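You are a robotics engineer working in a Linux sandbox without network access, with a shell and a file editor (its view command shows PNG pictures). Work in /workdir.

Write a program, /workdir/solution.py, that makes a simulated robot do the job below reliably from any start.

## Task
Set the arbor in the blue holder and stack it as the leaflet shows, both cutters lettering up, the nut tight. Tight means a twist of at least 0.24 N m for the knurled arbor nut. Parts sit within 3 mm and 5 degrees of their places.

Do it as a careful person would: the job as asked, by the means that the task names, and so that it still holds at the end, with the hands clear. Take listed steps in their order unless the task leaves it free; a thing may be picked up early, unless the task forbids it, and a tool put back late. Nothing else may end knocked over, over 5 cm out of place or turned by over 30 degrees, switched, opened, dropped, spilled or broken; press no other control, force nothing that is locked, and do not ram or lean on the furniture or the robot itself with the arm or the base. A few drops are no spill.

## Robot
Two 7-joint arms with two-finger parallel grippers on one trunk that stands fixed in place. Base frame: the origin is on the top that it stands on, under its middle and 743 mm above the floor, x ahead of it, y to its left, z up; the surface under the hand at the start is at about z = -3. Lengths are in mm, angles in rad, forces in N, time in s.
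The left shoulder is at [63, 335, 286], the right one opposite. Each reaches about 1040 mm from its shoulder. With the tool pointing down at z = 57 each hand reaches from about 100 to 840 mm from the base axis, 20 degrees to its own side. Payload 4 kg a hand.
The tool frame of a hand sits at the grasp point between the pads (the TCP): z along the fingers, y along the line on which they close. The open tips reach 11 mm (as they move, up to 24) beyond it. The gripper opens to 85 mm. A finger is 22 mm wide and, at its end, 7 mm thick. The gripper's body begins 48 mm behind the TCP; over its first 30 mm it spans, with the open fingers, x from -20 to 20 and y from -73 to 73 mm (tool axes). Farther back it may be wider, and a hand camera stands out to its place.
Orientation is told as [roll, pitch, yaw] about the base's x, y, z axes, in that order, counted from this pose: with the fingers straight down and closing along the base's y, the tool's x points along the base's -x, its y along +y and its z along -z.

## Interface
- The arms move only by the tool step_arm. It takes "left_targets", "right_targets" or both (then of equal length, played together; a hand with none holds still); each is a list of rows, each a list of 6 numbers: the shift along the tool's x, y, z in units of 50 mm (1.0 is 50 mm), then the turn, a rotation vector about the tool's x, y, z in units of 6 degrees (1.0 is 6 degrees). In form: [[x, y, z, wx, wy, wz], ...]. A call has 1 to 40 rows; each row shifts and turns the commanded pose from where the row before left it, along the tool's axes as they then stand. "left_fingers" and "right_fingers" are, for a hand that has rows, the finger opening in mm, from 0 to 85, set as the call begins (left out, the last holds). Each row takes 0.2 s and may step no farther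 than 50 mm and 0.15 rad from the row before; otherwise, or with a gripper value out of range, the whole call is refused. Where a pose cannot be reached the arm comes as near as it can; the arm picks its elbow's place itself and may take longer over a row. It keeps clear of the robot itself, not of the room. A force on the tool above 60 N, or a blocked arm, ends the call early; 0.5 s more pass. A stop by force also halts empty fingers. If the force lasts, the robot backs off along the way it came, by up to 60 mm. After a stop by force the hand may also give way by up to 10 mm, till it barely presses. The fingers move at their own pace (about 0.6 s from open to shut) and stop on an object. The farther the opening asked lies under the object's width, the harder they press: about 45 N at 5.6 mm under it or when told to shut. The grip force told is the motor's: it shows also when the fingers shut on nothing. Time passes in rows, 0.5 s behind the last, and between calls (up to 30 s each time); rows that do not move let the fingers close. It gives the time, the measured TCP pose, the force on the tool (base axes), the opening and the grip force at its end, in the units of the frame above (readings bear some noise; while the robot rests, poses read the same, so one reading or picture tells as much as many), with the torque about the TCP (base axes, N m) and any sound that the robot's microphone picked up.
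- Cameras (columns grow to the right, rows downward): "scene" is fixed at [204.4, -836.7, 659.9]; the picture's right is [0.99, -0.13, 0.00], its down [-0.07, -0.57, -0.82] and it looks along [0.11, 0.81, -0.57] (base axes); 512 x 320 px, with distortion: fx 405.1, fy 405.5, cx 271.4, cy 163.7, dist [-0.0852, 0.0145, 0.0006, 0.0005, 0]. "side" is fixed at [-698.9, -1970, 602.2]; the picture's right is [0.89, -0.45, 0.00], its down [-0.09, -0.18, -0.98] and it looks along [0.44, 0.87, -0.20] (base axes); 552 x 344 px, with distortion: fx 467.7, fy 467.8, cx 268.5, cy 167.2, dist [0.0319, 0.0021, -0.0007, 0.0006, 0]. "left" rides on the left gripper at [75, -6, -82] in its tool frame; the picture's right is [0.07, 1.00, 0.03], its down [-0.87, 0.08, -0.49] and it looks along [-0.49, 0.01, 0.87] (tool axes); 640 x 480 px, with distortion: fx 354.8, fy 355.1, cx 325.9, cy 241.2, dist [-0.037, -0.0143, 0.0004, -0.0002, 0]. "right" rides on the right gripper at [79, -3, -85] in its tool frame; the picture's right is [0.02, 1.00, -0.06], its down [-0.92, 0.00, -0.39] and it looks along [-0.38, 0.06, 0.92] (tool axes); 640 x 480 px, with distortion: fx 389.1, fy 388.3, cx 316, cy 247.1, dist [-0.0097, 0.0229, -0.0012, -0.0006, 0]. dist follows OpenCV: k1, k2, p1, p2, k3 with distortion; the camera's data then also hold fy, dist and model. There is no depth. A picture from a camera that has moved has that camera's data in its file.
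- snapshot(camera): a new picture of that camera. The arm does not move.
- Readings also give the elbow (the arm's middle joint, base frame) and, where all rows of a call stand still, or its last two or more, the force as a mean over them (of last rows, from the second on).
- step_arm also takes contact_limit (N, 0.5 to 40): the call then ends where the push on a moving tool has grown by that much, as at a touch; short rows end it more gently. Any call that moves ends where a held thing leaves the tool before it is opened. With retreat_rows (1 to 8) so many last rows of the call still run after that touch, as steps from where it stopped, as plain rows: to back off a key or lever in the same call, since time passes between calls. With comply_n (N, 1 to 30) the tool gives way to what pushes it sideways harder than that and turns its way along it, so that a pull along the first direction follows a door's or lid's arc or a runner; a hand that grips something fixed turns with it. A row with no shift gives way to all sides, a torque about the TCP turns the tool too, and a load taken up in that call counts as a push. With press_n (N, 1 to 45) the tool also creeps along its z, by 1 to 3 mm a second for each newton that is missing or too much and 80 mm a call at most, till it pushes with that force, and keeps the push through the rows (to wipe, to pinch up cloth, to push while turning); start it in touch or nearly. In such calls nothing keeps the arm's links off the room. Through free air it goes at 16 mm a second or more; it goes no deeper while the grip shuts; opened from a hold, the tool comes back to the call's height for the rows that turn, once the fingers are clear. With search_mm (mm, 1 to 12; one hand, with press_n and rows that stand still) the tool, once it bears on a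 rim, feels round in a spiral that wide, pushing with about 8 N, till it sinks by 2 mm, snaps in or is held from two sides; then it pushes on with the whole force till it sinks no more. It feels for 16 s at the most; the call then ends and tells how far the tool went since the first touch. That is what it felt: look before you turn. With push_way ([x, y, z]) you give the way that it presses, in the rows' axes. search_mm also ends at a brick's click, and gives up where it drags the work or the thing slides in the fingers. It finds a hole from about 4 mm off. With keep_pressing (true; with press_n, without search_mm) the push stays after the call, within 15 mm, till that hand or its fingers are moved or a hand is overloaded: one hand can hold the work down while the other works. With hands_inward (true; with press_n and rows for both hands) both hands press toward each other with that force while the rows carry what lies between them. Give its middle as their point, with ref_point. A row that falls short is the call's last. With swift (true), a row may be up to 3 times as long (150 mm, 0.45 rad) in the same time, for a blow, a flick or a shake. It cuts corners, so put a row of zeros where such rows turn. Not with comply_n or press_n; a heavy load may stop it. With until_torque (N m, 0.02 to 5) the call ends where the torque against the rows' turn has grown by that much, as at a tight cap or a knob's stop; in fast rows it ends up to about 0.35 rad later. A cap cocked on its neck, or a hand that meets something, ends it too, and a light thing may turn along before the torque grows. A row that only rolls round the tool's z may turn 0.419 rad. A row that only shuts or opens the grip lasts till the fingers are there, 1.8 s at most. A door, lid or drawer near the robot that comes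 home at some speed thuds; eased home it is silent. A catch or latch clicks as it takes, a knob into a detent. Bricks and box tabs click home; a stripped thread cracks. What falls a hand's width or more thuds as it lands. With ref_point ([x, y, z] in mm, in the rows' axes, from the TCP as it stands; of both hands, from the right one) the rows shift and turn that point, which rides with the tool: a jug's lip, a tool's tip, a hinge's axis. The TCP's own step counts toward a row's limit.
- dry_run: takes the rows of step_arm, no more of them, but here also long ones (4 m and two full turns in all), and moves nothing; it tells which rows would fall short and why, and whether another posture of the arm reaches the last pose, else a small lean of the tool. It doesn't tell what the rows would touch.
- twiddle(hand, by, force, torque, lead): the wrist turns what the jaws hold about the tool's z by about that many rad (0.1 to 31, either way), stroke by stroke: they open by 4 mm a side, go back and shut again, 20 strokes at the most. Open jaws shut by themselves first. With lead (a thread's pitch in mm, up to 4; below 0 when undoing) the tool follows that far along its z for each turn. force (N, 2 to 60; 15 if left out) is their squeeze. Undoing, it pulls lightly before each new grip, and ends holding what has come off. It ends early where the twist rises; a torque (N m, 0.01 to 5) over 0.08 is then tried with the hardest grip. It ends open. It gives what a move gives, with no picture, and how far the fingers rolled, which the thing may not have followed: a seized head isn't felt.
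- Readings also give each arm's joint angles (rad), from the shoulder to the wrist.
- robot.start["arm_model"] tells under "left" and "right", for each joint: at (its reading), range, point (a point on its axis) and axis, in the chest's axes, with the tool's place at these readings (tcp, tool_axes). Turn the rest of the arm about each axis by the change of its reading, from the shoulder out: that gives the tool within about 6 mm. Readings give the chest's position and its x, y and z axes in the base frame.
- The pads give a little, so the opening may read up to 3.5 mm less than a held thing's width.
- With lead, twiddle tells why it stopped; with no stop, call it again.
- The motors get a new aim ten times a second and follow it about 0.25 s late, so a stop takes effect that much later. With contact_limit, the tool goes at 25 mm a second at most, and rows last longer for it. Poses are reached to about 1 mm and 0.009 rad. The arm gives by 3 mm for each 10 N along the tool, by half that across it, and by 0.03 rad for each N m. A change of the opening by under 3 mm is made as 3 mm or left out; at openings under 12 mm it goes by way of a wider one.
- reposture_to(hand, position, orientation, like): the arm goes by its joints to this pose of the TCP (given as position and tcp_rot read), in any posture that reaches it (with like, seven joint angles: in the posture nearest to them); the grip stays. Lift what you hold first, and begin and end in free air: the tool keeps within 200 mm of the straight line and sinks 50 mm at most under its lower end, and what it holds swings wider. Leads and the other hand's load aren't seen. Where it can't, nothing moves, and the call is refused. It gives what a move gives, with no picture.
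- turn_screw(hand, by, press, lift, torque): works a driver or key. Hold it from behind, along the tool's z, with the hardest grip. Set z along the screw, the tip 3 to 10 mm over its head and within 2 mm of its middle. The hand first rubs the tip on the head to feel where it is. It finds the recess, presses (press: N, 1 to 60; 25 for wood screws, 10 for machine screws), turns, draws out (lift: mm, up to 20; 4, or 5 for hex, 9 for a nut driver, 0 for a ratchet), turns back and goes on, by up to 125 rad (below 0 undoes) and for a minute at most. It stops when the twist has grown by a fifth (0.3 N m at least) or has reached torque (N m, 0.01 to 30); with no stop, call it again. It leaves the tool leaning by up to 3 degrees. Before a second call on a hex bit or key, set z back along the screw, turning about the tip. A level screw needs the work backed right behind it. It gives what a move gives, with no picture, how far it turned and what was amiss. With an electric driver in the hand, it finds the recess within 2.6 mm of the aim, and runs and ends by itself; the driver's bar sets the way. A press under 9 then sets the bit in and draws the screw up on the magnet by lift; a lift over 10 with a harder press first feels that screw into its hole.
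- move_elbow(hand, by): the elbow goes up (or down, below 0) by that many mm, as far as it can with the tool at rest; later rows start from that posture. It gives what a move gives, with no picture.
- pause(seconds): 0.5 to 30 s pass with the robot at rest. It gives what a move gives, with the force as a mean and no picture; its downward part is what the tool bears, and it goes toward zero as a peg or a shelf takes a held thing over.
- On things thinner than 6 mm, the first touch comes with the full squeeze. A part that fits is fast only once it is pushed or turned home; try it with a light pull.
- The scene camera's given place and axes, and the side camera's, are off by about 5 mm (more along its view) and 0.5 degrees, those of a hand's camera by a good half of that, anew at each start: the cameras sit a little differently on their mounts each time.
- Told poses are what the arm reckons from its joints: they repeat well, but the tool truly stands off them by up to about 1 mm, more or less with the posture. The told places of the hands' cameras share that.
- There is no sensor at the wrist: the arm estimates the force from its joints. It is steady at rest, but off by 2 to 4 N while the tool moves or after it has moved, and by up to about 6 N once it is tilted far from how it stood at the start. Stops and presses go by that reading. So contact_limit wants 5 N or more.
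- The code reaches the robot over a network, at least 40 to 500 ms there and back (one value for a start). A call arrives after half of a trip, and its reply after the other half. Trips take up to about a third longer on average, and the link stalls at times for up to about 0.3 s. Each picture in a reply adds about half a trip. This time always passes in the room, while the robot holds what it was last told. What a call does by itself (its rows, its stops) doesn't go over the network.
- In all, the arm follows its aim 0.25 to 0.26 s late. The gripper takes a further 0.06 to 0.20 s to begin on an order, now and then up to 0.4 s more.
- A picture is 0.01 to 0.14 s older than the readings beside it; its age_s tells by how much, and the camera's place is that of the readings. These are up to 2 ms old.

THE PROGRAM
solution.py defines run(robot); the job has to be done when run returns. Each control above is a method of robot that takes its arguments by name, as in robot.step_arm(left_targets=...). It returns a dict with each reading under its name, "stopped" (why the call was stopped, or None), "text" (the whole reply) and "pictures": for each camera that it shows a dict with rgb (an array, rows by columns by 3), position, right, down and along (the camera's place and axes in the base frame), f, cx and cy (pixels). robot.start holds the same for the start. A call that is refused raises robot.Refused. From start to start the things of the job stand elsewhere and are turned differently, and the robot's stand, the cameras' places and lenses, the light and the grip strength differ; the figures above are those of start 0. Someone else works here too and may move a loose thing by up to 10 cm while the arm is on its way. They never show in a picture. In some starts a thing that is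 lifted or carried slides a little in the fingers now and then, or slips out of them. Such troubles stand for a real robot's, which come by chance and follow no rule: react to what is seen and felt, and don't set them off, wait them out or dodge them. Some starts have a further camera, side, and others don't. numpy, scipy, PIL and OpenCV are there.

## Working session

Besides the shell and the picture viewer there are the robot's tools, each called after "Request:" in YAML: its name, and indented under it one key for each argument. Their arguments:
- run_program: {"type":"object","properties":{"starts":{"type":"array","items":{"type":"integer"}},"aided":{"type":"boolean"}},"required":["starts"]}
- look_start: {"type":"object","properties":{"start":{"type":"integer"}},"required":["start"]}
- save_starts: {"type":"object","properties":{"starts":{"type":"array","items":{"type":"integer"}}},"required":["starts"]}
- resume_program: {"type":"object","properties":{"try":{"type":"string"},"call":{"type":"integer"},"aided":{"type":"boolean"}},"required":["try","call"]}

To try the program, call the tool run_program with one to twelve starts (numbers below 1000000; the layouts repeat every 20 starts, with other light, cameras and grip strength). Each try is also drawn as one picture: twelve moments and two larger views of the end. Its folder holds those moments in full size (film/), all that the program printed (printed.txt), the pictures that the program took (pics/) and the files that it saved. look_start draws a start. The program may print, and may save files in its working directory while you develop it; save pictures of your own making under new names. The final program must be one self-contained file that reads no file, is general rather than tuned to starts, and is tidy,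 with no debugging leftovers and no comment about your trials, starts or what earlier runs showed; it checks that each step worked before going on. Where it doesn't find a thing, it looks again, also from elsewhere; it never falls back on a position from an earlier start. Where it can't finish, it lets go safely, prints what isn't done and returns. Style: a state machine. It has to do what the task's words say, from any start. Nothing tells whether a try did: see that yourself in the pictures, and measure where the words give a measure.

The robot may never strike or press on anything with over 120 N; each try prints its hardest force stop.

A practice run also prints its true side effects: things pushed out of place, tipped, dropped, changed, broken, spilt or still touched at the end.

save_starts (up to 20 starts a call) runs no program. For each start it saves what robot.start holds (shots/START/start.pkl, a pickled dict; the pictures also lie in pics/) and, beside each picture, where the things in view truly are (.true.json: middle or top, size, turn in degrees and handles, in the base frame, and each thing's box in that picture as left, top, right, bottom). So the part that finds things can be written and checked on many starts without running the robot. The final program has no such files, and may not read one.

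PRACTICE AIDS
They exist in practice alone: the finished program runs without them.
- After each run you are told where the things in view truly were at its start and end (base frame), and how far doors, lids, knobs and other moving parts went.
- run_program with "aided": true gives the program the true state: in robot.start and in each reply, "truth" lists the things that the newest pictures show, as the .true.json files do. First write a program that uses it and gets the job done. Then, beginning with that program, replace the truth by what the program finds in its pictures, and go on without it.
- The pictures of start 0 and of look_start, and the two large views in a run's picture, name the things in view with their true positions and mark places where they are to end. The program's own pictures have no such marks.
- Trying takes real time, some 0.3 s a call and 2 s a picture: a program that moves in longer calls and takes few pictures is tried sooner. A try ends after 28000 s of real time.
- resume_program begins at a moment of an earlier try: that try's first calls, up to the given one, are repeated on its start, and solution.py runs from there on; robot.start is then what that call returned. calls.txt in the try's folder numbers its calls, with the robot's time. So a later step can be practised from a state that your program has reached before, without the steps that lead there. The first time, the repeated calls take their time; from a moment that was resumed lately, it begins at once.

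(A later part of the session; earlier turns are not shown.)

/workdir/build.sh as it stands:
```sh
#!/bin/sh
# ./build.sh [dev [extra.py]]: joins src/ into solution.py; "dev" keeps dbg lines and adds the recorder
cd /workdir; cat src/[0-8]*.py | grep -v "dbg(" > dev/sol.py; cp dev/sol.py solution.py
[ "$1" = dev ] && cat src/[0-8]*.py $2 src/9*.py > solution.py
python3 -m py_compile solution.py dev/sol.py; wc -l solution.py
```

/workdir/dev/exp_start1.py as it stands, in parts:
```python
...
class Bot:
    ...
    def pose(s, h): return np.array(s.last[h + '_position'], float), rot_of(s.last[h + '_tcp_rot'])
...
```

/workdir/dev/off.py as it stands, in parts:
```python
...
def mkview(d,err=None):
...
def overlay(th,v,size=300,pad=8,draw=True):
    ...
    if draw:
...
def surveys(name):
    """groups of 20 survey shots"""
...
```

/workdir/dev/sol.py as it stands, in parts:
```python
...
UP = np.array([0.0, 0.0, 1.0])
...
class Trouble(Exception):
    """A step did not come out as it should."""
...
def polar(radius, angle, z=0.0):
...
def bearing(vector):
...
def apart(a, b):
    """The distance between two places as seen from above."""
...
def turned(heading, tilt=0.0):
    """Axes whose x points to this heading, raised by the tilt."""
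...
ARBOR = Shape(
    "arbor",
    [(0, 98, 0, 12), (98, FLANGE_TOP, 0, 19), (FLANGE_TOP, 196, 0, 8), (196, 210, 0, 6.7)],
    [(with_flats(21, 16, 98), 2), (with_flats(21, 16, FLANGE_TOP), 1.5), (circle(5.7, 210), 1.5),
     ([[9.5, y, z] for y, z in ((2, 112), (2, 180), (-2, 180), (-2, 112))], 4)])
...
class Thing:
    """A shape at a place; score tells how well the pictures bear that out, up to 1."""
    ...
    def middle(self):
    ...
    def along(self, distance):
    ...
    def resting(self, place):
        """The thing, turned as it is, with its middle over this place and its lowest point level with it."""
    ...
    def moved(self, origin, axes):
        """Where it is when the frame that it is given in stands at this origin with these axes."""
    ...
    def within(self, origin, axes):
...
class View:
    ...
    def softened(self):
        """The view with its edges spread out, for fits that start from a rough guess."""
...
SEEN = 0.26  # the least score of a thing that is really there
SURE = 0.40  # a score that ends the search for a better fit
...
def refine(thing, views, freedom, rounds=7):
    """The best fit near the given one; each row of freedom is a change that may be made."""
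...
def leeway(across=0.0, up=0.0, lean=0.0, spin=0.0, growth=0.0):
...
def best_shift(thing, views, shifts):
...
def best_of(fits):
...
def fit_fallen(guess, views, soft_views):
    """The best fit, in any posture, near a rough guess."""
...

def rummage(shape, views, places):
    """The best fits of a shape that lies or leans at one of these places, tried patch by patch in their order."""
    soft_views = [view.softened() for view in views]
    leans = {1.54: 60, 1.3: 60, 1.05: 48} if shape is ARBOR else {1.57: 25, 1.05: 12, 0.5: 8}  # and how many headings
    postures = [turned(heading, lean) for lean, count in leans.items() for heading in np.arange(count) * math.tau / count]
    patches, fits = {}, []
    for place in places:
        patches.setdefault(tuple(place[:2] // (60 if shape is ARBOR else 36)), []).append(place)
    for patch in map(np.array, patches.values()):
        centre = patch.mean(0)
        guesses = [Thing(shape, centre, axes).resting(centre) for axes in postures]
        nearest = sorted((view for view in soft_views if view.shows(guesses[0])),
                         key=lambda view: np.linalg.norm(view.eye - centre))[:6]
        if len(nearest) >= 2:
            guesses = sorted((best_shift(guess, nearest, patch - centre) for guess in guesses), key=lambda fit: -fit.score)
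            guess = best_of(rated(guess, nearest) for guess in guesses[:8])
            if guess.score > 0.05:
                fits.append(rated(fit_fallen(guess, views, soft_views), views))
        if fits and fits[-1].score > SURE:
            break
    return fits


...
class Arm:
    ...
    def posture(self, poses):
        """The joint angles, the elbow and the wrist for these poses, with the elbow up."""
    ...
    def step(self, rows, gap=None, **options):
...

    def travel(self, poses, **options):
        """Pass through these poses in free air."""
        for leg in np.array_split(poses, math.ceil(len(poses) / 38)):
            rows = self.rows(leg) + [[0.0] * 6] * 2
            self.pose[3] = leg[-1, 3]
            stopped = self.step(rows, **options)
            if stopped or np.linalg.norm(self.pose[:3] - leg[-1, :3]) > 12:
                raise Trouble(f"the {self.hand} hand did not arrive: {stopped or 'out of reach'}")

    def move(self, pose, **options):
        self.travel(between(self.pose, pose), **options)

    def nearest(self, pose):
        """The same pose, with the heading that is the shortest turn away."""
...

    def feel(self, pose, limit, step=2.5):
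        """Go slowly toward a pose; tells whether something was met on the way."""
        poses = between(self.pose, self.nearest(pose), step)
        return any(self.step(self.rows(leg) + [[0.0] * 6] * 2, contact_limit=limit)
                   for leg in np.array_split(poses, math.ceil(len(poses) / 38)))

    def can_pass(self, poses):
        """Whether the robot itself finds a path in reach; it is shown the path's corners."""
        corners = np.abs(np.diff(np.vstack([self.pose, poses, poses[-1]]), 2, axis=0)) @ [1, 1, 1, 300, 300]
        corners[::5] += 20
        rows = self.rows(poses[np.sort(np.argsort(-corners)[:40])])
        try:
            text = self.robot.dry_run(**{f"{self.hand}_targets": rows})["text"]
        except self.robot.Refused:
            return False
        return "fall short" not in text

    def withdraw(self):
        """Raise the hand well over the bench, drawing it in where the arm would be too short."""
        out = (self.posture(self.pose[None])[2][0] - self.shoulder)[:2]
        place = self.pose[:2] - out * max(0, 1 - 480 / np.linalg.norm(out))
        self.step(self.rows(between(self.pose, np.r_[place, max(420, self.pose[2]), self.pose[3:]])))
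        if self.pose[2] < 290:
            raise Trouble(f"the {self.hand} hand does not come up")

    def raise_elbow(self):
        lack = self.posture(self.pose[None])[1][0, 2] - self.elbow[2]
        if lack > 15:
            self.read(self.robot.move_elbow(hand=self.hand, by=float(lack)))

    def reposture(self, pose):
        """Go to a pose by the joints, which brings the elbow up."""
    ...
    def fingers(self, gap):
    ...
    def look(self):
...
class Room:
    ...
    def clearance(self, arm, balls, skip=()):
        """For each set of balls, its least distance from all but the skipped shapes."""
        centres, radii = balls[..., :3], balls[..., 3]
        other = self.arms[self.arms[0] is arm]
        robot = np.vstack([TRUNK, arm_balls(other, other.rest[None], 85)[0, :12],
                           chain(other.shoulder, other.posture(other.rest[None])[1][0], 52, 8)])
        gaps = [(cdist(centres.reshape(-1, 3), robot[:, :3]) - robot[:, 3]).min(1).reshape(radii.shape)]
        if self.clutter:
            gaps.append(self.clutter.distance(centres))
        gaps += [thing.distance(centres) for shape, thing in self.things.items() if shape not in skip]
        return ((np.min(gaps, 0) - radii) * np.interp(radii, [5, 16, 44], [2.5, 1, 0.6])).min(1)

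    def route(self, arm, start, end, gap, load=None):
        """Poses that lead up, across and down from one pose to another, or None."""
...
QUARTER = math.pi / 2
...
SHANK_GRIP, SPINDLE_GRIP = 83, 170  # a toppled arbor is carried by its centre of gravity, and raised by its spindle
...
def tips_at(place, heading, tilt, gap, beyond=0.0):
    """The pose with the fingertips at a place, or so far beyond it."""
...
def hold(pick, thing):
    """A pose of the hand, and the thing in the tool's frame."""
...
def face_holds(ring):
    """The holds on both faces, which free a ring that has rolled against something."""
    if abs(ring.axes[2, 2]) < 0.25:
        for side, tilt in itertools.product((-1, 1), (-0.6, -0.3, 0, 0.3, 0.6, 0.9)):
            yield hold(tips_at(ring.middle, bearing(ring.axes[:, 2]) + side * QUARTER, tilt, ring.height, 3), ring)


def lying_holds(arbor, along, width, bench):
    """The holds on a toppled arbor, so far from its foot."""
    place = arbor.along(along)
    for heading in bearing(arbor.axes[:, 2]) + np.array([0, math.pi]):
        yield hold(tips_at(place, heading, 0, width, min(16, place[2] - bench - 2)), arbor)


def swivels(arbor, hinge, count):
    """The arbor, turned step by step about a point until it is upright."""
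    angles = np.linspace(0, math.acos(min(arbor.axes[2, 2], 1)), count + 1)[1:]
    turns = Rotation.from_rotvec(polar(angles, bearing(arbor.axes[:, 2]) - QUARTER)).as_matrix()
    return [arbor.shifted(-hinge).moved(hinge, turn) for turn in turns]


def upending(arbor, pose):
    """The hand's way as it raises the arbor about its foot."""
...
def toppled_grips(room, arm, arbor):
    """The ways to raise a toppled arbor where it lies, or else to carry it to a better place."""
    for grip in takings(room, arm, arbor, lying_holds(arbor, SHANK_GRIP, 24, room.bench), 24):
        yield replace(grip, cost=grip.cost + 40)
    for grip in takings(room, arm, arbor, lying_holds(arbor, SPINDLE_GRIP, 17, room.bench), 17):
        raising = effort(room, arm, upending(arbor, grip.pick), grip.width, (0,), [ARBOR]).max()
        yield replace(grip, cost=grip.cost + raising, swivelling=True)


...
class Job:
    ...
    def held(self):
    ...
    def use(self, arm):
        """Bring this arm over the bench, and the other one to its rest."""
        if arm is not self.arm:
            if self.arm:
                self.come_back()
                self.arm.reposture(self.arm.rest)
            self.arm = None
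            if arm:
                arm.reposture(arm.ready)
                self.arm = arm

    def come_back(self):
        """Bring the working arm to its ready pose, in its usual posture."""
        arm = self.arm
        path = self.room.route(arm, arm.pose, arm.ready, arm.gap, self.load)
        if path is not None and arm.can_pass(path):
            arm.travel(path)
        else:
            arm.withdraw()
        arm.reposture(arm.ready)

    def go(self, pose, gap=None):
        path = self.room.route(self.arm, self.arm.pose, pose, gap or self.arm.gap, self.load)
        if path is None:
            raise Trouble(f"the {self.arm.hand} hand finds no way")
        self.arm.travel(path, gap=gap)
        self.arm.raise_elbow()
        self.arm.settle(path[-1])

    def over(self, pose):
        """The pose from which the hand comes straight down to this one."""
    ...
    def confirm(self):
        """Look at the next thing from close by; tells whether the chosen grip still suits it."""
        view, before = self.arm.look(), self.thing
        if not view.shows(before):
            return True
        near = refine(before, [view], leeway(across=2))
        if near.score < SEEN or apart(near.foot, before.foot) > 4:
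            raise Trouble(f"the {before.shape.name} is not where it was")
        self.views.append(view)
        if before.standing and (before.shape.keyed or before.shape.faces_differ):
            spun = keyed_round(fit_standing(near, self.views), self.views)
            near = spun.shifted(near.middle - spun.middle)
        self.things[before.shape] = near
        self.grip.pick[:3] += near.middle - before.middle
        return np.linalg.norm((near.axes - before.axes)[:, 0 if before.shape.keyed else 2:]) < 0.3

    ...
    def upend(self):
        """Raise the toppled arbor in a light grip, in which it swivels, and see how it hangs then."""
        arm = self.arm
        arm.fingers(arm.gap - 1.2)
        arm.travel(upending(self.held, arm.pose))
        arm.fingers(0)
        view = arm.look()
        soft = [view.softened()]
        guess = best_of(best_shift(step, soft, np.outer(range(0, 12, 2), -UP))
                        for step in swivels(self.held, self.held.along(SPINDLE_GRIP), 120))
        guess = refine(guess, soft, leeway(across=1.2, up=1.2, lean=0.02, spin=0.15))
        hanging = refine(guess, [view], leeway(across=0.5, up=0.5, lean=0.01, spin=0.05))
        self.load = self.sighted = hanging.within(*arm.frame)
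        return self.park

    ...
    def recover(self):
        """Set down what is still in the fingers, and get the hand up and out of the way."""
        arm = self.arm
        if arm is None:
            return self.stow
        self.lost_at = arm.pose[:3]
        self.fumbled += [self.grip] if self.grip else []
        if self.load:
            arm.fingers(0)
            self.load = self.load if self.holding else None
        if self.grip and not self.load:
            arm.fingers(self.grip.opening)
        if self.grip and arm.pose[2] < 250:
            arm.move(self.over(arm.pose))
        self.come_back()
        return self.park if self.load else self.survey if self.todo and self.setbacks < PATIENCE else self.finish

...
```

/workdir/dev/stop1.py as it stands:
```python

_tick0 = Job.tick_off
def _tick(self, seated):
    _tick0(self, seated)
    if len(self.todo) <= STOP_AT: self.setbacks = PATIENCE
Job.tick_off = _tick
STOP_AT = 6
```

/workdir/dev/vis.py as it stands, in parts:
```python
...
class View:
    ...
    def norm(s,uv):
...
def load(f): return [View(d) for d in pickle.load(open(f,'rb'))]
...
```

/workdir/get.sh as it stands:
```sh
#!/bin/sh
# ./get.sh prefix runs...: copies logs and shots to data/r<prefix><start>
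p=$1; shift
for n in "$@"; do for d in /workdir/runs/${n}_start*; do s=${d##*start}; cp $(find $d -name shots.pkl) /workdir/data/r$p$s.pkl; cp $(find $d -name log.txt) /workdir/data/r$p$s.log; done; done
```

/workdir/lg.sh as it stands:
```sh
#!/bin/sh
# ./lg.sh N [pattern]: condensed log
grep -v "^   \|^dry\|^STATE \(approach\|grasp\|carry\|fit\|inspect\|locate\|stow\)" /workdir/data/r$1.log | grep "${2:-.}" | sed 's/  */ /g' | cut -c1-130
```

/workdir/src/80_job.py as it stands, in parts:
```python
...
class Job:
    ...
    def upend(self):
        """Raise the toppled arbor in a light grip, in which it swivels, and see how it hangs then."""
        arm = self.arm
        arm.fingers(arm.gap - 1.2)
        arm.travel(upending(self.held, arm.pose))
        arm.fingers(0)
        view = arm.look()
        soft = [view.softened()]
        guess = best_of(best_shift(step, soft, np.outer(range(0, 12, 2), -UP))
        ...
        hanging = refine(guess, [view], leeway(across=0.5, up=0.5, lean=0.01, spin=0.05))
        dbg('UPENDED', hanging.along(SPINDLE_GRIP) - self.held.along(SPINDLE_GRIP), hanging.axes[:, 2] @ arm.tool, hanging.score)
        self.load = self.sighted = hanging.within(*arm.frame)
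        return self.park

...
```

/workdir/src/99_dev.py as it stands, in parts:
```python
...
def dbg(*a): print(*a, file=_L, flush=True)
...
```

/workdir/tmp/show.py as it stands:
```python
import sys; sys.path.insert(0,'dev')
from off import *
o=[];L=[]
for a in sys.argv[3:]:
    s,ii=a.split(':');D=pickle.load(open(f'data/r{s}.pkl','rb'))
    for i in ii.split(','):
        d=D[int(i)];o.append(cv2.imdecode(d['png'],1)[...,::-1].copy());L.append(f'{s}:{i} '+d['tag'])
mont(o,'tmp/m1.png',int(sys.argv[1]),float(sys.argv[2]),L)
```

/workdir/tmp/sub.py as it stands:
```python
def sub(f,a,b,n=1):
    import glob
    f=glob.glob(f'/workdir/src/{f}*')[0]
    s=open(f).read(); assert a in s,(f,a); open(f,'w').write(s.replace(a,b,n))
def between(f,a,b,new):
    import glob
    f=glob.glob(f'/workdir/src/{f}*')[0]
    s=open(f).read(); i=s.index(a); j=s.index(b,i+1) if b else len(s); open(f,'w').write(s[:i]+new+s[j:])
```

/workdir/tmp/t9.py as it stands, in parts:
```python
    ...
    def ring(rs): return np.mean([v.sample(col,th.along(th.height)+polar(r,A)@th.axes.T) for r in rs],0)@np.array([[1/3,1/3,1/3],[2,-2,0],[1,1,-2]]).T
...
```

```bash
cd /workdir && export OMP_NUM_THREADS=1; python3 tmp/show.py 4 0.5 c32:22,24 c39:21,22,47,71,93,95;  grep -A6 "STATE upend" data/rc39.log | sed 's/ q \[.*\]//' | cut -c1-160
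```

```text
STATE upend arbor
   t638.6 l [311.6 420.1  24. ] [1.191, 0.005] lean -0.005 g 17.6 F [-0.3 -0.4  1.3] T [ 0.22  0.06 -0.04]  
   t645.8 l [248.8 263.1 186.4] [1.191, 0.004] lean 0.002 g 17.6 F [ 0.3  0.7 -5.2] T [ 0.1   0.12 -0.01]  
   t647.4 l [248.7 263.2 186.7] [1.191, 0.007] lean 0.002 g 17.6 F [ 0.3  1.1 -5.3] T [ 0.03  0.03 -0.03]  
   shot 22
UPENDED [-1.7   1.05 -1.75] [ 0.85  0.06 -0.52] 0.3515133746249098
STATE park arbor
--
STATE upend arbor
   t973.9 r [224.5 212.5  24.3] [1.414, 0.0] lean 0.002 g 17.6 F [-0.4 -0.1  0.9] T [-0.18  0.    0.17]  
   t975.7 r [223.4 204.8  70.7] [1.414, 0.0] lean -0.004 g 16.0 F [-0.3 -0.6  1.1] T [-0.02 -0.01 -0.12] stopped in row 6 (right hand): the held thing left the 
TROUBLE the right hand has lost what it held
STATE recover arbor
   t977.2 r [223.4 204.9  70.6] [1.414, -0.002] lean -0.004 g 0.0 F [ 0.1 -0.5  1.2] T [-0.03  0.07 -0.14]  
   t979.0 r [223.4 204.9  70.6] [1.414, -0.002] lean -0.004 g 43.6 F [ 0.1 -0.6  1.2] T [-0.03  0.06 -0.11]  
--
STATE upend arbor
   t1138.4 r [222.4 213.4  24.1] [1.423, 0.002] lean 0.002 g 17.6 F [ 0.1 -0.1  2. ] T [-0.19  0.06  0.17]  
   t1145.6 r [196.6  45.4 188.7] [1.421, -0.003] lean 0.000 g 17.6 F [-1.4 -0.2 -3.8] T [ 0.   -0.03  0.06]  
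   t1147.2 r [196.7  45.3 188.3] [1.421, -0.002] lean 0.000 g 17.6 F [-0.5 -0.4 -4.5] T [-0.01  0.08  0.08]  
   shot 93
UPENDED [-1.01  0.36 -5.54] [ 0.84  0.03 -0.54] 0.22271903450820218
STATE park arbor
```

View /workdir/tmp/m1.png

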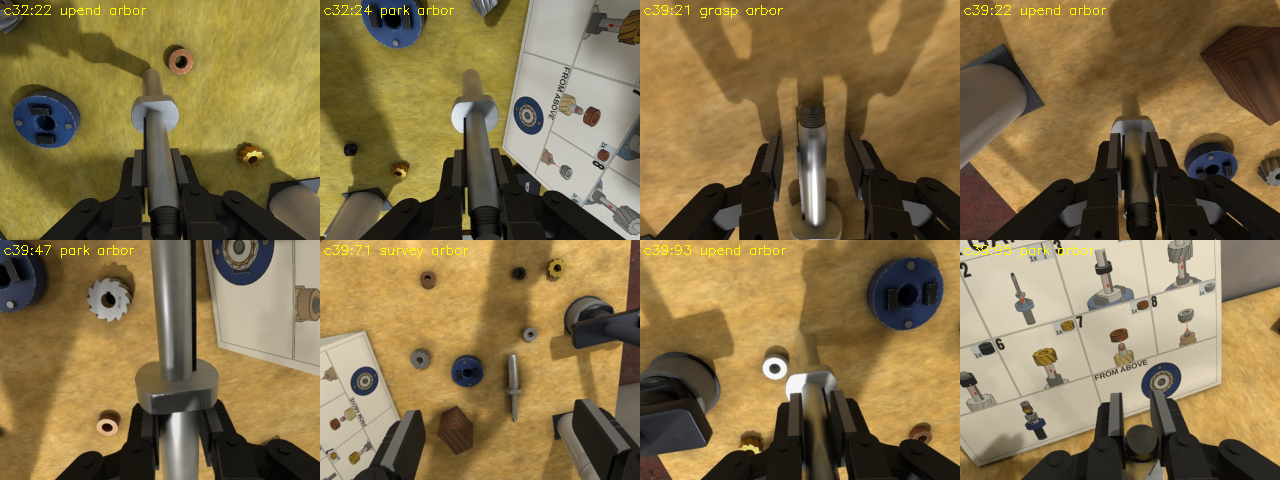

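```bash
cd /workdir && export OMP_NUM_THREADS=1; cat > tmp/t13.py <<'EOF'
import sys; sys.path.insert(0,'dev')
from off import *
cv2.setNumThreads(1);o=[]
for n,i in (('c32',22),('c32',23),('c32',24),('c39',22),('c39',93)):
    d=pickle.load(open(f'data/r{n}.pkl','rb'))[i];v=mkview(d);R=d['R'];soft=[v.softened()];h=bearing(R[:,0])
    pinch=d['p']+R[:,2]*9;F=[]
    for a in np.arange(-.5,.5,.01):
        for sp in (1.2,1.57,1.9):
            ax=turned(h,a)@turned(sp);F.append(best_shift(Thing(ARBOR,pinch-170*ax[:,2],ax),soft,np.array([R[:,0]*x+R[:,1]*y-UP*z for z in range(-4,24,2) for x in(-6,-3,0,3,6) for y in(-1,1)])))
    g=best_of(F);f=refine(refine(g,soft,leeway(across=1.2,up=1.2,lean=.02,spin=.15)),[v],leeway(across=.5,up=.5,lean=.01,spin=.05))
    for t in(g,f):print(n,i,(t.along(170)-pinch)@R,t.axes[:,2]@R,round(t.score,2),round(t.foot[2],1))
    o.append(overlay(f,v,300))
cv2.imwrite('tmp/m1.png',np.hstack(o))
EOF
python3 tmp/t13.py
```

```text
c32 22 [ 5.98  1.01 -4.  ] [-0.15  0.   -0.99] 0.28 10.3
c32 22 [ 7.89  1.44 -6.73] [-0.14 -0.   -0.99] 0.65 12.7
c32 23 [ 5.98  1.01 -4.  ] [-0.15  0.   -0.99] 0.29 10.3
c32 23 [ 7.62  1.34 -6.51] [-0.14 -0.   -0.99] 0.65 12.5
c32 24 [ 5.46  0.99 -3.96] [-0.17 -0.   -0.99] 0.26 88.4
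c32 24 [ 6.78  1.59 -5.78] [-0.15 -0.   -0.99] 0.62 90.0
c39 22 [-5.97  1.01 -4.  ] [ 0.23  0.   -0.97] 0.32 15.8
c39 22 [-5.97  1.01 -4.  ] [ 0.23  0.   -0.97] 0.0 15.8
c39 93 [-6.01 -1.   -4.  ] [ 0.18 -0.   -0.98] 0.29 16.1
c39 93 [-5.24 -1.47 -7.55] [ 0.16 -0.01 -0.99] 0.49 19.1
```

View /workdir/tmp/m1.png

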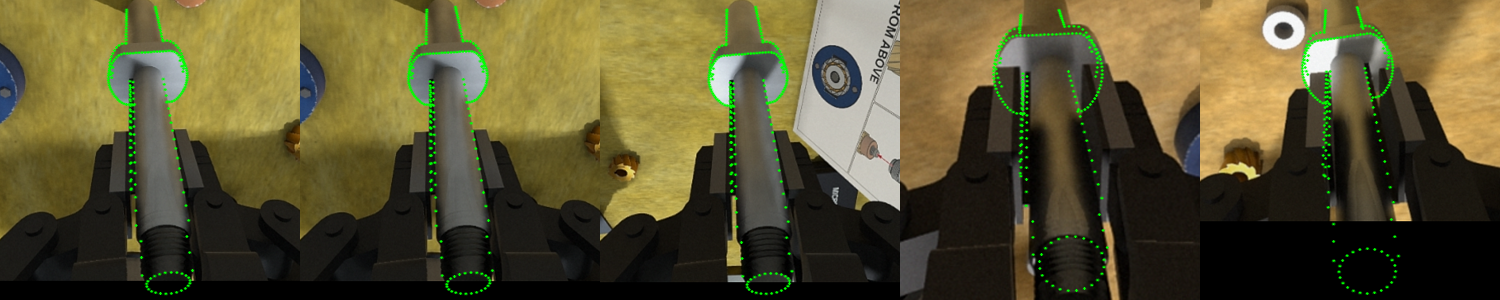

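```bash
cd /workdir && PYTHONPATH=tmp python3 - <<'EOF'
from sub import *
between('60','def lying_holds(','def swivels(','''def lying_hold(arbor, along, width, bench):
    """The hold on a toppled arbor so far from its foot, with the camera on the foot's side."""
    place = arbor.along(along)
    return hold(tips_at(place, bearing(-arbor.axes[:, 2]), 0, width, min(16, place[2] - bench - 2)), arbor)


''')
sub('60','lying_holds(arbor, SHANK_GRIP, 24, room.bench)','[lying_hold(arbor, SHANK_GRIP, 24, room.bench)]')
sub('60','lying_holds(arbor, SPINDLE_GRIP, 17, room.bench)','[lying_hold(arbor, SPINDLE_GRIP, 17, room.bench)]')
between('80','        arm.fingers(arm.gap - 1.2)','        dbg(\'UPENDED','''        arm.fingers(arm.gap - 1.8)
        arm.travel(upending(self.held, arm.pose))
        arm.fingers(0)
        hanging = fit_hanging(swivels(self.held, self.held.along(SPINDLE_GRIP - 6), 120)[50:], arm.look())
''')
sub('80','''        self.load = self.sighted = hanging''','''        self.load = self.sighted = hanging''')
sub('30','def rummage(','''def fit_hanging(guesses, view):
    """The best fit of an arbor that hangs between the pads about as in one of the guesses."""
    soft_views = [view.softened()]
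    shifts = np.array(list(itertools.product((-4, -2, 0, 2), (-1, 0, 1), range(-4, 10, 2)))) @ view.tool.T
    fit = best_of(best_shift(guess, soft_views, shifts) for guess in guesses)
    fit = refine(fit, soft_views, leeway(across=1.2, up=1.2, lean=0.02, spin=0.15))
    return refine(fit, [view], leeway(across=0.5, up=0.5, lean=0.01, spin=0.05))


def rummage(''')
EOF
sed -i 's/STOP_AT = 6/STOP_AT = -1/' dev/stop1.py; ./build.sh dev
```

```text
1629 solution.py
```

Request:
resume_program:
  try: "020_start32"
  call: 202

```text
start 32: the program ran to its end; ended at 2010 s after 732 calls; force stops 0; side effects: arbor bush was dropped, not set down; arbor collar long was dropped, not set down; arbor nut was dropped, not set down; arbor cutter big was dropped, not set down; arbor cutter small was dropped, not set down; picture: runs/028_start32/film.png
truly, at the start (base frame, mm): stub arbor middle [361.0, 9.0, 101.0], turned -19.0 degrees; short collar middle [242.0, -128.0, 2.0], turned 124.0 degrees; large slab cutter middle [413.0, 75.0, 9.0], turned 87.0 degrees; long collar middle [263.0, 99.0, 6.0], turned 10.0 degrees; small slab cutter middle [173.0, -45.0, 6.0], turned -171.0 degrees; running bush middle [403.0, -74.0, 3.0], turned -77.0 degrees; knurled arbor nut middle [446.0, 153.0, 5.0], turned -88.0 degrees; arbor block middle [414.0, 307.0, 23.0], turned -140.0 degrees; leaflet middle [611.0, -17.0, 139.0], turned -103.0 degrees; anti-seize paste tin middle [716.0, 399.0, 29.0], turned -78.0 degrees
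truly, at the end (base frame, mm): 
approach: the arbor is not where it was
grasp: the right hand has lost what it held
grasp: the long collar is not where it was
grasp: the long collar is not where it was
park: the left hand has lost what it held
grasp: row 1 steps farther than a row can; nothing moved
recover: the right hand did not arrive: out of reach
recover: the right hand did not arrive: out of reach
recover: the right hand did not arrive: out of reach
recover: the right hand did not arrive: out of reach
recover: the right hand did not arrive: out of reach
recover: the right hand did not arrive: out of reach
recover: the right hand did not arrive: out of reach
recover: the right hand did not arrive: out of reach
Not done, still to be fitted: long collar, small cutter, running bush, nut
real 1607 pics 248
```

```bash
cd /workdir && export OMP_NUM_THREADS=1; ./get.sh c 028; ./lg.sh c32 "GRIP\|PARK\|TROUB\|UPEND\|SET\|NEAR\|STATE search\|SEARCH\|FIT\|SLID" | awk '/^SEARCH/{if(s++)next} /STATE search/{s=0;next} {print}' | head -70;  grep -m1 -B12 -A9 "TROUBLE row" data/rc32.log | sed 's/ F \[.*\] q/ q/' | cut -c1-260
```

```text
SEARCH [235.54 -49.52 10.89] [-0.99 0.11 0.05] -114 0.43
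GRIP left 5 [171.01 -42.37 21.8 -0.11 0. ] 43 via the bench
NEAR [339.69 -60.89 5.78] 0.69
NEAR [340.12 -61.08 5.78] 0.42
UPENDED [ 7.81 1.36 13.77] [-0.12 -0.03 -0.99] 0.25200948101023796
PARK [-0.27 0.17 7. ]
GRIP left 0 [423.29 -0.43 179.82 4.56 0. ] 42.0 straight
NEAR [428.27 2.42 -3.95] 0.21
TROUBLE the arbor is not where it was
GRIP right 0 [422.76 2.98 179.44 9.1 0. ] 42.0 straight
NEAR [422.28 3.49 -4.33] 0.64
NEAR [422.81 3.38 -4.33] 0.61
FIT 10 0 [-0.11 0.36 0.1 ] 0
SET [-0.54 -0.21 0. ] 0.0 0.68
SEARCH [ 128.14 -134.09 9.3 ] [ 0.99 -0.11 0. ] 84 0.4
GRIP left 19 [ 143.87 -135.82 24.19 -0.11 -0.4 ] 54.0 via the bench
NEAR [ 121.55 -133.87 9.3 ] 0.54
NEAR [ 119.5 -133.41 9.3 ] 0.6
PARK [ 0.16 -0.22 -1.71]
GRIP left 3 [270. -89.99 21.79 0.32 -0. ] 54.0 straight
NEAR [269.48 -90.83 -4.31] 0.59
NEAR [269.37 -90.99 -4.31] 0.48
LOAD [-2.89 -0.11 0. ] [-0.29 -1.05 -3.68] 0.17 0.52 SLID
FIT 10 30.0 [-0.32 -0.06 29.74] 0
SET [-0.57 0.42 0. ] 0.1 0.33
SEARCH [469.81 94.48 20.84] [ 0.54 -0.84 0.01] 34 0.37
GRIP right 41 [466.22 100.01 30.56 2.15 -0.01] 76.0 via the bench
NEAR [462.63 104.72 20.73] 0.56
NEAR [463.03 104.37 20.73] 0.44
PARK [0.35 0.21 0.4 ]
SEARCH [422.84 -0.96 21.05] [-0.17 0.99 -0.01] -171 0.39
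GRIP right 22 [420.51 12.65 28.1 1.74 -0.41] 76.0 via the bench
NEAR [424.12 -13.46 21.18] 0.5
NEAR [424.4 -14.18 21.18] 0.48
PARK [-0.13 -0.03 0.18]
GRIP right 2 [210. 30. 24.45 -0.2 -0. ] 76.0 straight
NEAR [210.03 29.69 -4.32] 0.63
NEAR [209.3 29.86 -4.32] 0.57
TROUBLE the right hand has lost what it held
GRIP left 2 [211.63 36.51 24.45 4.3 0. ] 76.0 straight
NEAR [211.63 36.93 -4.33] 0.61
NEAR [211.55 37.3 -4.33] 0.47
FIT 10 15.0 [-0.76 0.08 16.6 ] 0
SET [-0.38 -0.57 0. ] -2.1 0.34
SEARCH [317.99 551.14 7.53] [-0.96 0.28 -0.03] -108 0.36
GRIP left 19 [329.55 547.82 24.15 6. -0.37] 54.0 via the bench
NEAR [325.19 547.7 7.83] 0.54
NEAR [320.91 548.13 7.83] 0.42
TROUBLE the long collar is not where it was
SEARCH [317.93 551.07 7.8 ] [ 0.96 -0.26 0.04] -103 0.35
GRIP left 28 [302.44 555.26 23.55 2.88 -0.66] 54.0 via the bench
NEAR [310.14 552.66 7.41] 0.52
NEAR [315.14 551.47 7.41] 0.25
TROUBLE the long collar is not where it was
SEARCH [317.93 550.7 9.2 ] [ 0.97 -0.26 0.03] 79 0.36
GRIP left 19 [329.58 547.58 24.16 -0.26 -0.37] 54.0 via the bench
NEAR [307.54 552.34 8.94] 0.49
NEAR [305.55 552.94 8.94] 0.56
TROUBLE the left hand has lost what it held
SEARCH [118.45 313.8 9.67] [ 0.18 0.98 -0.05] 172 0.28
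GRIP right 84 [134.43 310.96 22.55 2.97 0.9 ] 45.0 via the bench
NEAR [115.52 304.18 10.11] 0.57
TROUBLE row 1 steps farther than a row can; nothing moved
TROUBLE the right hand did not arrive: out of reach
TROUBLE the right hand did not arrive: out of reach
TROUBLE the right hand did not arrive: out of reach
TROUBLE the right hand did not arrive: out of reach
TROUBLE the right hand did not arrive: out of reach
TROUBLE the right hand did not arrive: out of reach
TROUBLE the right hand did not arrive: out of reach
GRIP right 84 [134.43 310.96  22.55   2.97   0.9 ] 45.0 via the bench
STATE approach long collar
   t1980.6 r [136.5 311.  185.1] [2.963, 0.901] lean 0.001 g 45.2 q [ 0.92  1.17 -0.56  0.76 -0.37  1.48  1.83]  
   t1982.2 r [136.2 311.  184.9] [2.962, 0.901] lean 0.002 g 45.2 q [ 1.03  1.12 -0.17  0.77 -0.71  1.56  1.96]  
   t1983.4 r [136.4 311.  185.7] [2.963, 0.901] lean 0.001 g 45.2 q [ 1.03  1.12 -0.17  0.77 -0.71  1.56  1.96]  
   t1984.6 r [136.4 311.  185.7] [2.963, 0.901] lean 0.001 g 45.2 q [ 1.03  1.12 -0.17  0.77 -0.71  1.56  1.96]  
   shot 247
NEAR [115.52 304.18  10.11] 0.57
STATE grasp long collar
   t1985.8 r [136.  311.4 183.1] [2.963, 0.901] lean 0.001 g 45.2 q [ 1.03  1.12 -0.17  0.77 -0.71  1.56  1.96]  
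      TXT right hand out of reach, approached as far as the arm can: row 2 (row 2: the arm would meet the robot's body; short by 5.0 mm and 0.0 rad)
   t1993.4 r [135.8 311.3 182.7] [2.963, 0.901] lean 0.001 g 45.2 q [ 1.03  1.12 -0.17  0.77 -0.71  1.56  1.96]  
TROUBLE row 1 steps farther than a row can; nothing moved
STATE recover long collar
   t1994.7 r [135.9 311.3 182.6] [2.963, 0.901] lean 0.001 g 45.2 q [ 1.03  1.12 -0.17  0.77 -0.71  1.56  1.96]  
   t1995.5 r [135.8 311.3 182.7] [2.963, 0.901] lean 0.001 g 45.2 q [ 1.03  1.12 -0.17  0.77 -0.71  1.56  1.96]  
      TXT right hand out of reach, approached as far as the arm can: row 1 (row 1: the arm would meet the robot's body; short by 28.0 mm and 0.0 rad)
TROUBLE the right hand did not arrive: out of reach
STATE recover long collar
   t1996.7 r [135.8 311.3 182.6] [2.963, 0.901] lean 0.001 g 45.2 q [ 1.03  1.12 -0.17  0.77 -0.71  1.56  1.96]  
   t1997.5 r [135.8 311.3 182.7] [2.963, 0.901] lean 0.001 g 45.2 q [ 1.03  1.12 -0.17  0.77 -0.71  1.56  1.96]  
      TXT right hand out of reach, approached as far as the arm can: row 1 (row 1: the arm would meet the robot's body; short by 28.0 mm and 0.0 rad)
```

```bash
cd /workdir && export OMP_NUM_THREADS=1; PYTHONPATH=tmp python3 - <<'EOF'
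from sub import *
between('40','    def travel(','    def move(','''    def travel(self, poses, **options):
        """Pass through these poses; with a contact_limit, tells whether something was met on the way."""
        for leg in np.array_split(poses, math.ceil(len(poses) / 38)):
            rows = self.rows(leg) + [[0.0] * 6] * 2
            self.pose[3] = leg[-1, 3]
            stopped = self.step(rows, **options)
            if stopped and "contact_limit" in options:
                return True
            if stopped or np.linalg.norm(self.pose[:3] - leg[-1, :3]) > 12:
                raise Trouble(f"the {self.hand} hand did not arrive: {stopped or 'out of reach'}")
        return False

''')
between('40','    def feel(','    def can_pass(','''    def feel(self, pose, limit, step=2.5):
        """Go slowly toward a pose; tells whether something was met on the way."""
        return self.travel(between(self.pose, self.nearest(pose), step), contact_limit=limit)

''')
between('40','    def withdraw(','    def raise_elbow(','''    def withdraw(self):
        """Raise the hand well over the bench, drawing it in where the arm would be too short,
        and stepping aside where the robot's own body is in the way."""
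        for heading in self.pose[3] + np.array([2, 1, -1, -1]) * math.pi / 2:
            out = (self.posture(self.pose[None])[2][0] - self.shoulder)[:2]
            place = self.pose[:2] - out * max(0, 1 - 480 / np.linalg.norm(out))
            self.step(self.rows(between(self.pose, np.r_[place, max(420, self.pose[2]), self.pose[3:]])))
            if self.pose[2] > 290:
                return
            self.step(self.rows(between(self.pose, self.pose + np.r_[polar(25, heading), 0, 0], 5)), contact_limit=8)
        raise Trouble(f"the {self.hand} hand does not come up")

''')
between('80','    def come_back(','    def go(','''    def come_back(self):
        """Bring the working arm to its ready pose, in its usual posture."""
        arm = self.arm
        try:
            if arm.pose[2] < 170:
                arm.move(self.over(arm.pose))
            arm.travel(self.way_to(arm.ready, arm.gap))
        except Trouble:
            arm.withdraw()
        arm.reposture(arm.ready)

    def way_to(self, pose, gap):
        path = self.room.route(self.arm, self.arm.pose, pose, gap, self.load)
        if path is None:
            raise Trouble(f"the {self.arm.hand} hand finds no way")
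        return path

''')
between('80','        path = self.room.route(self.arm, self.arm.pose, pose, gap or','        self.arm.travel(path, gap=gap)','''        path = self.way_to(pose, gap or self.arm.gap)
''')
sub('80','''        if self.grip and arm.pose[2] < 250:
            arm.move(self.over(arm.pose))
        self.come_back()''','''        self.come_back()''')
sub('80','if arm.pose[2] < 170:','if self.grip and arm.pose[2] < 250:')
sub('80','if near.score < SEEN or apart(near.foot, before.foot) > 4:','if near.score < (SEEN if apart(near.foot, before.foot) < 4 else SURE):')
sub('60','''        for side, tilt in itertools.product((-1, 1), (-0.6, -0.3, 0, 0.3, 0.6, 0.9)):
            yield hold(tips_at(ring.middle, bearing(ring.axes[:, 2]) + side * QUARTER, tilt, ring.height, 3), ring)''','''        for side, tilt, short in itertools.product((-1, 1), (-0.6, -0.3, 0, 0.3, 0.6, 0.9), (0, 12)):
            heading = bearing(ring.axes[:, 2]) + side * QUARTER
            yield hold(tips_at(ring.middle - polar(short, heading), heading, tilt, ring.height, 3), ring)''')
sub('50','''- robot[:, 3]).min(1).reshape(radii.shape)]''','''- robot[:, 3] - 8).min(1).reshape(radii.shape)]''')
EOF
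./build.sh dev; cat > tmp/t14.py <<'EOF'
import sys; sys.path.insert(0,'dev')
from off import *
cv2.setNumThreads(1);o=[]
S,z=surveys('c32');D=pickle.load(open('data/rc32.pkl','rb'));E={d['hand']:d['err'] for d in D}
V=[mkview(d,E[d['hand']]) for d in S[0]]
p=np.array([235,-50,z]);f=fit_fallen(Thing(ARBOR,p,turned(-.11,1.54)).resting(p),V,[v.softened() for v in V]);print(f.axes,f.score)
d0,d=D[21],D[22];v=mkview(d);load=f.within(d0['p'],d0['R']);load.foot[1]-=load.middle[1];held=load.moved(d['p'],d['R']);print(load.axes)
G=swivels(held,held.along(164),120)[50:]
h=fit_hanging(G,v);print(h.score,h.within(d['p'],d['R']).axes)
cv2.imwrite('tmp/m1.png',np.hstack([overlay(f,mkview(D[20])),overlay(f,mkview(d0)),overlay(G[-12],v),overlay(h,v)]))
EOF
python3 tmp/t14.py
```

```text
1638 solution.py
[[-0.07 -0.1  -0.99]
 [-0.15 -0.98  0.11]
 [-0.99  0.16  0.05]] 0.5273575870368824
[[-0.05  0.01 -1.  ]
 [ 0.16  0.99 -0.  ]
 [ 0.99 -0.16 -0.05]]
0.24609821031248205 [[-0.97  0.24 -0.11]
 [ 0.24  0.97 -0.03]
 [ 0.1  -0.06 -0.99]]
```

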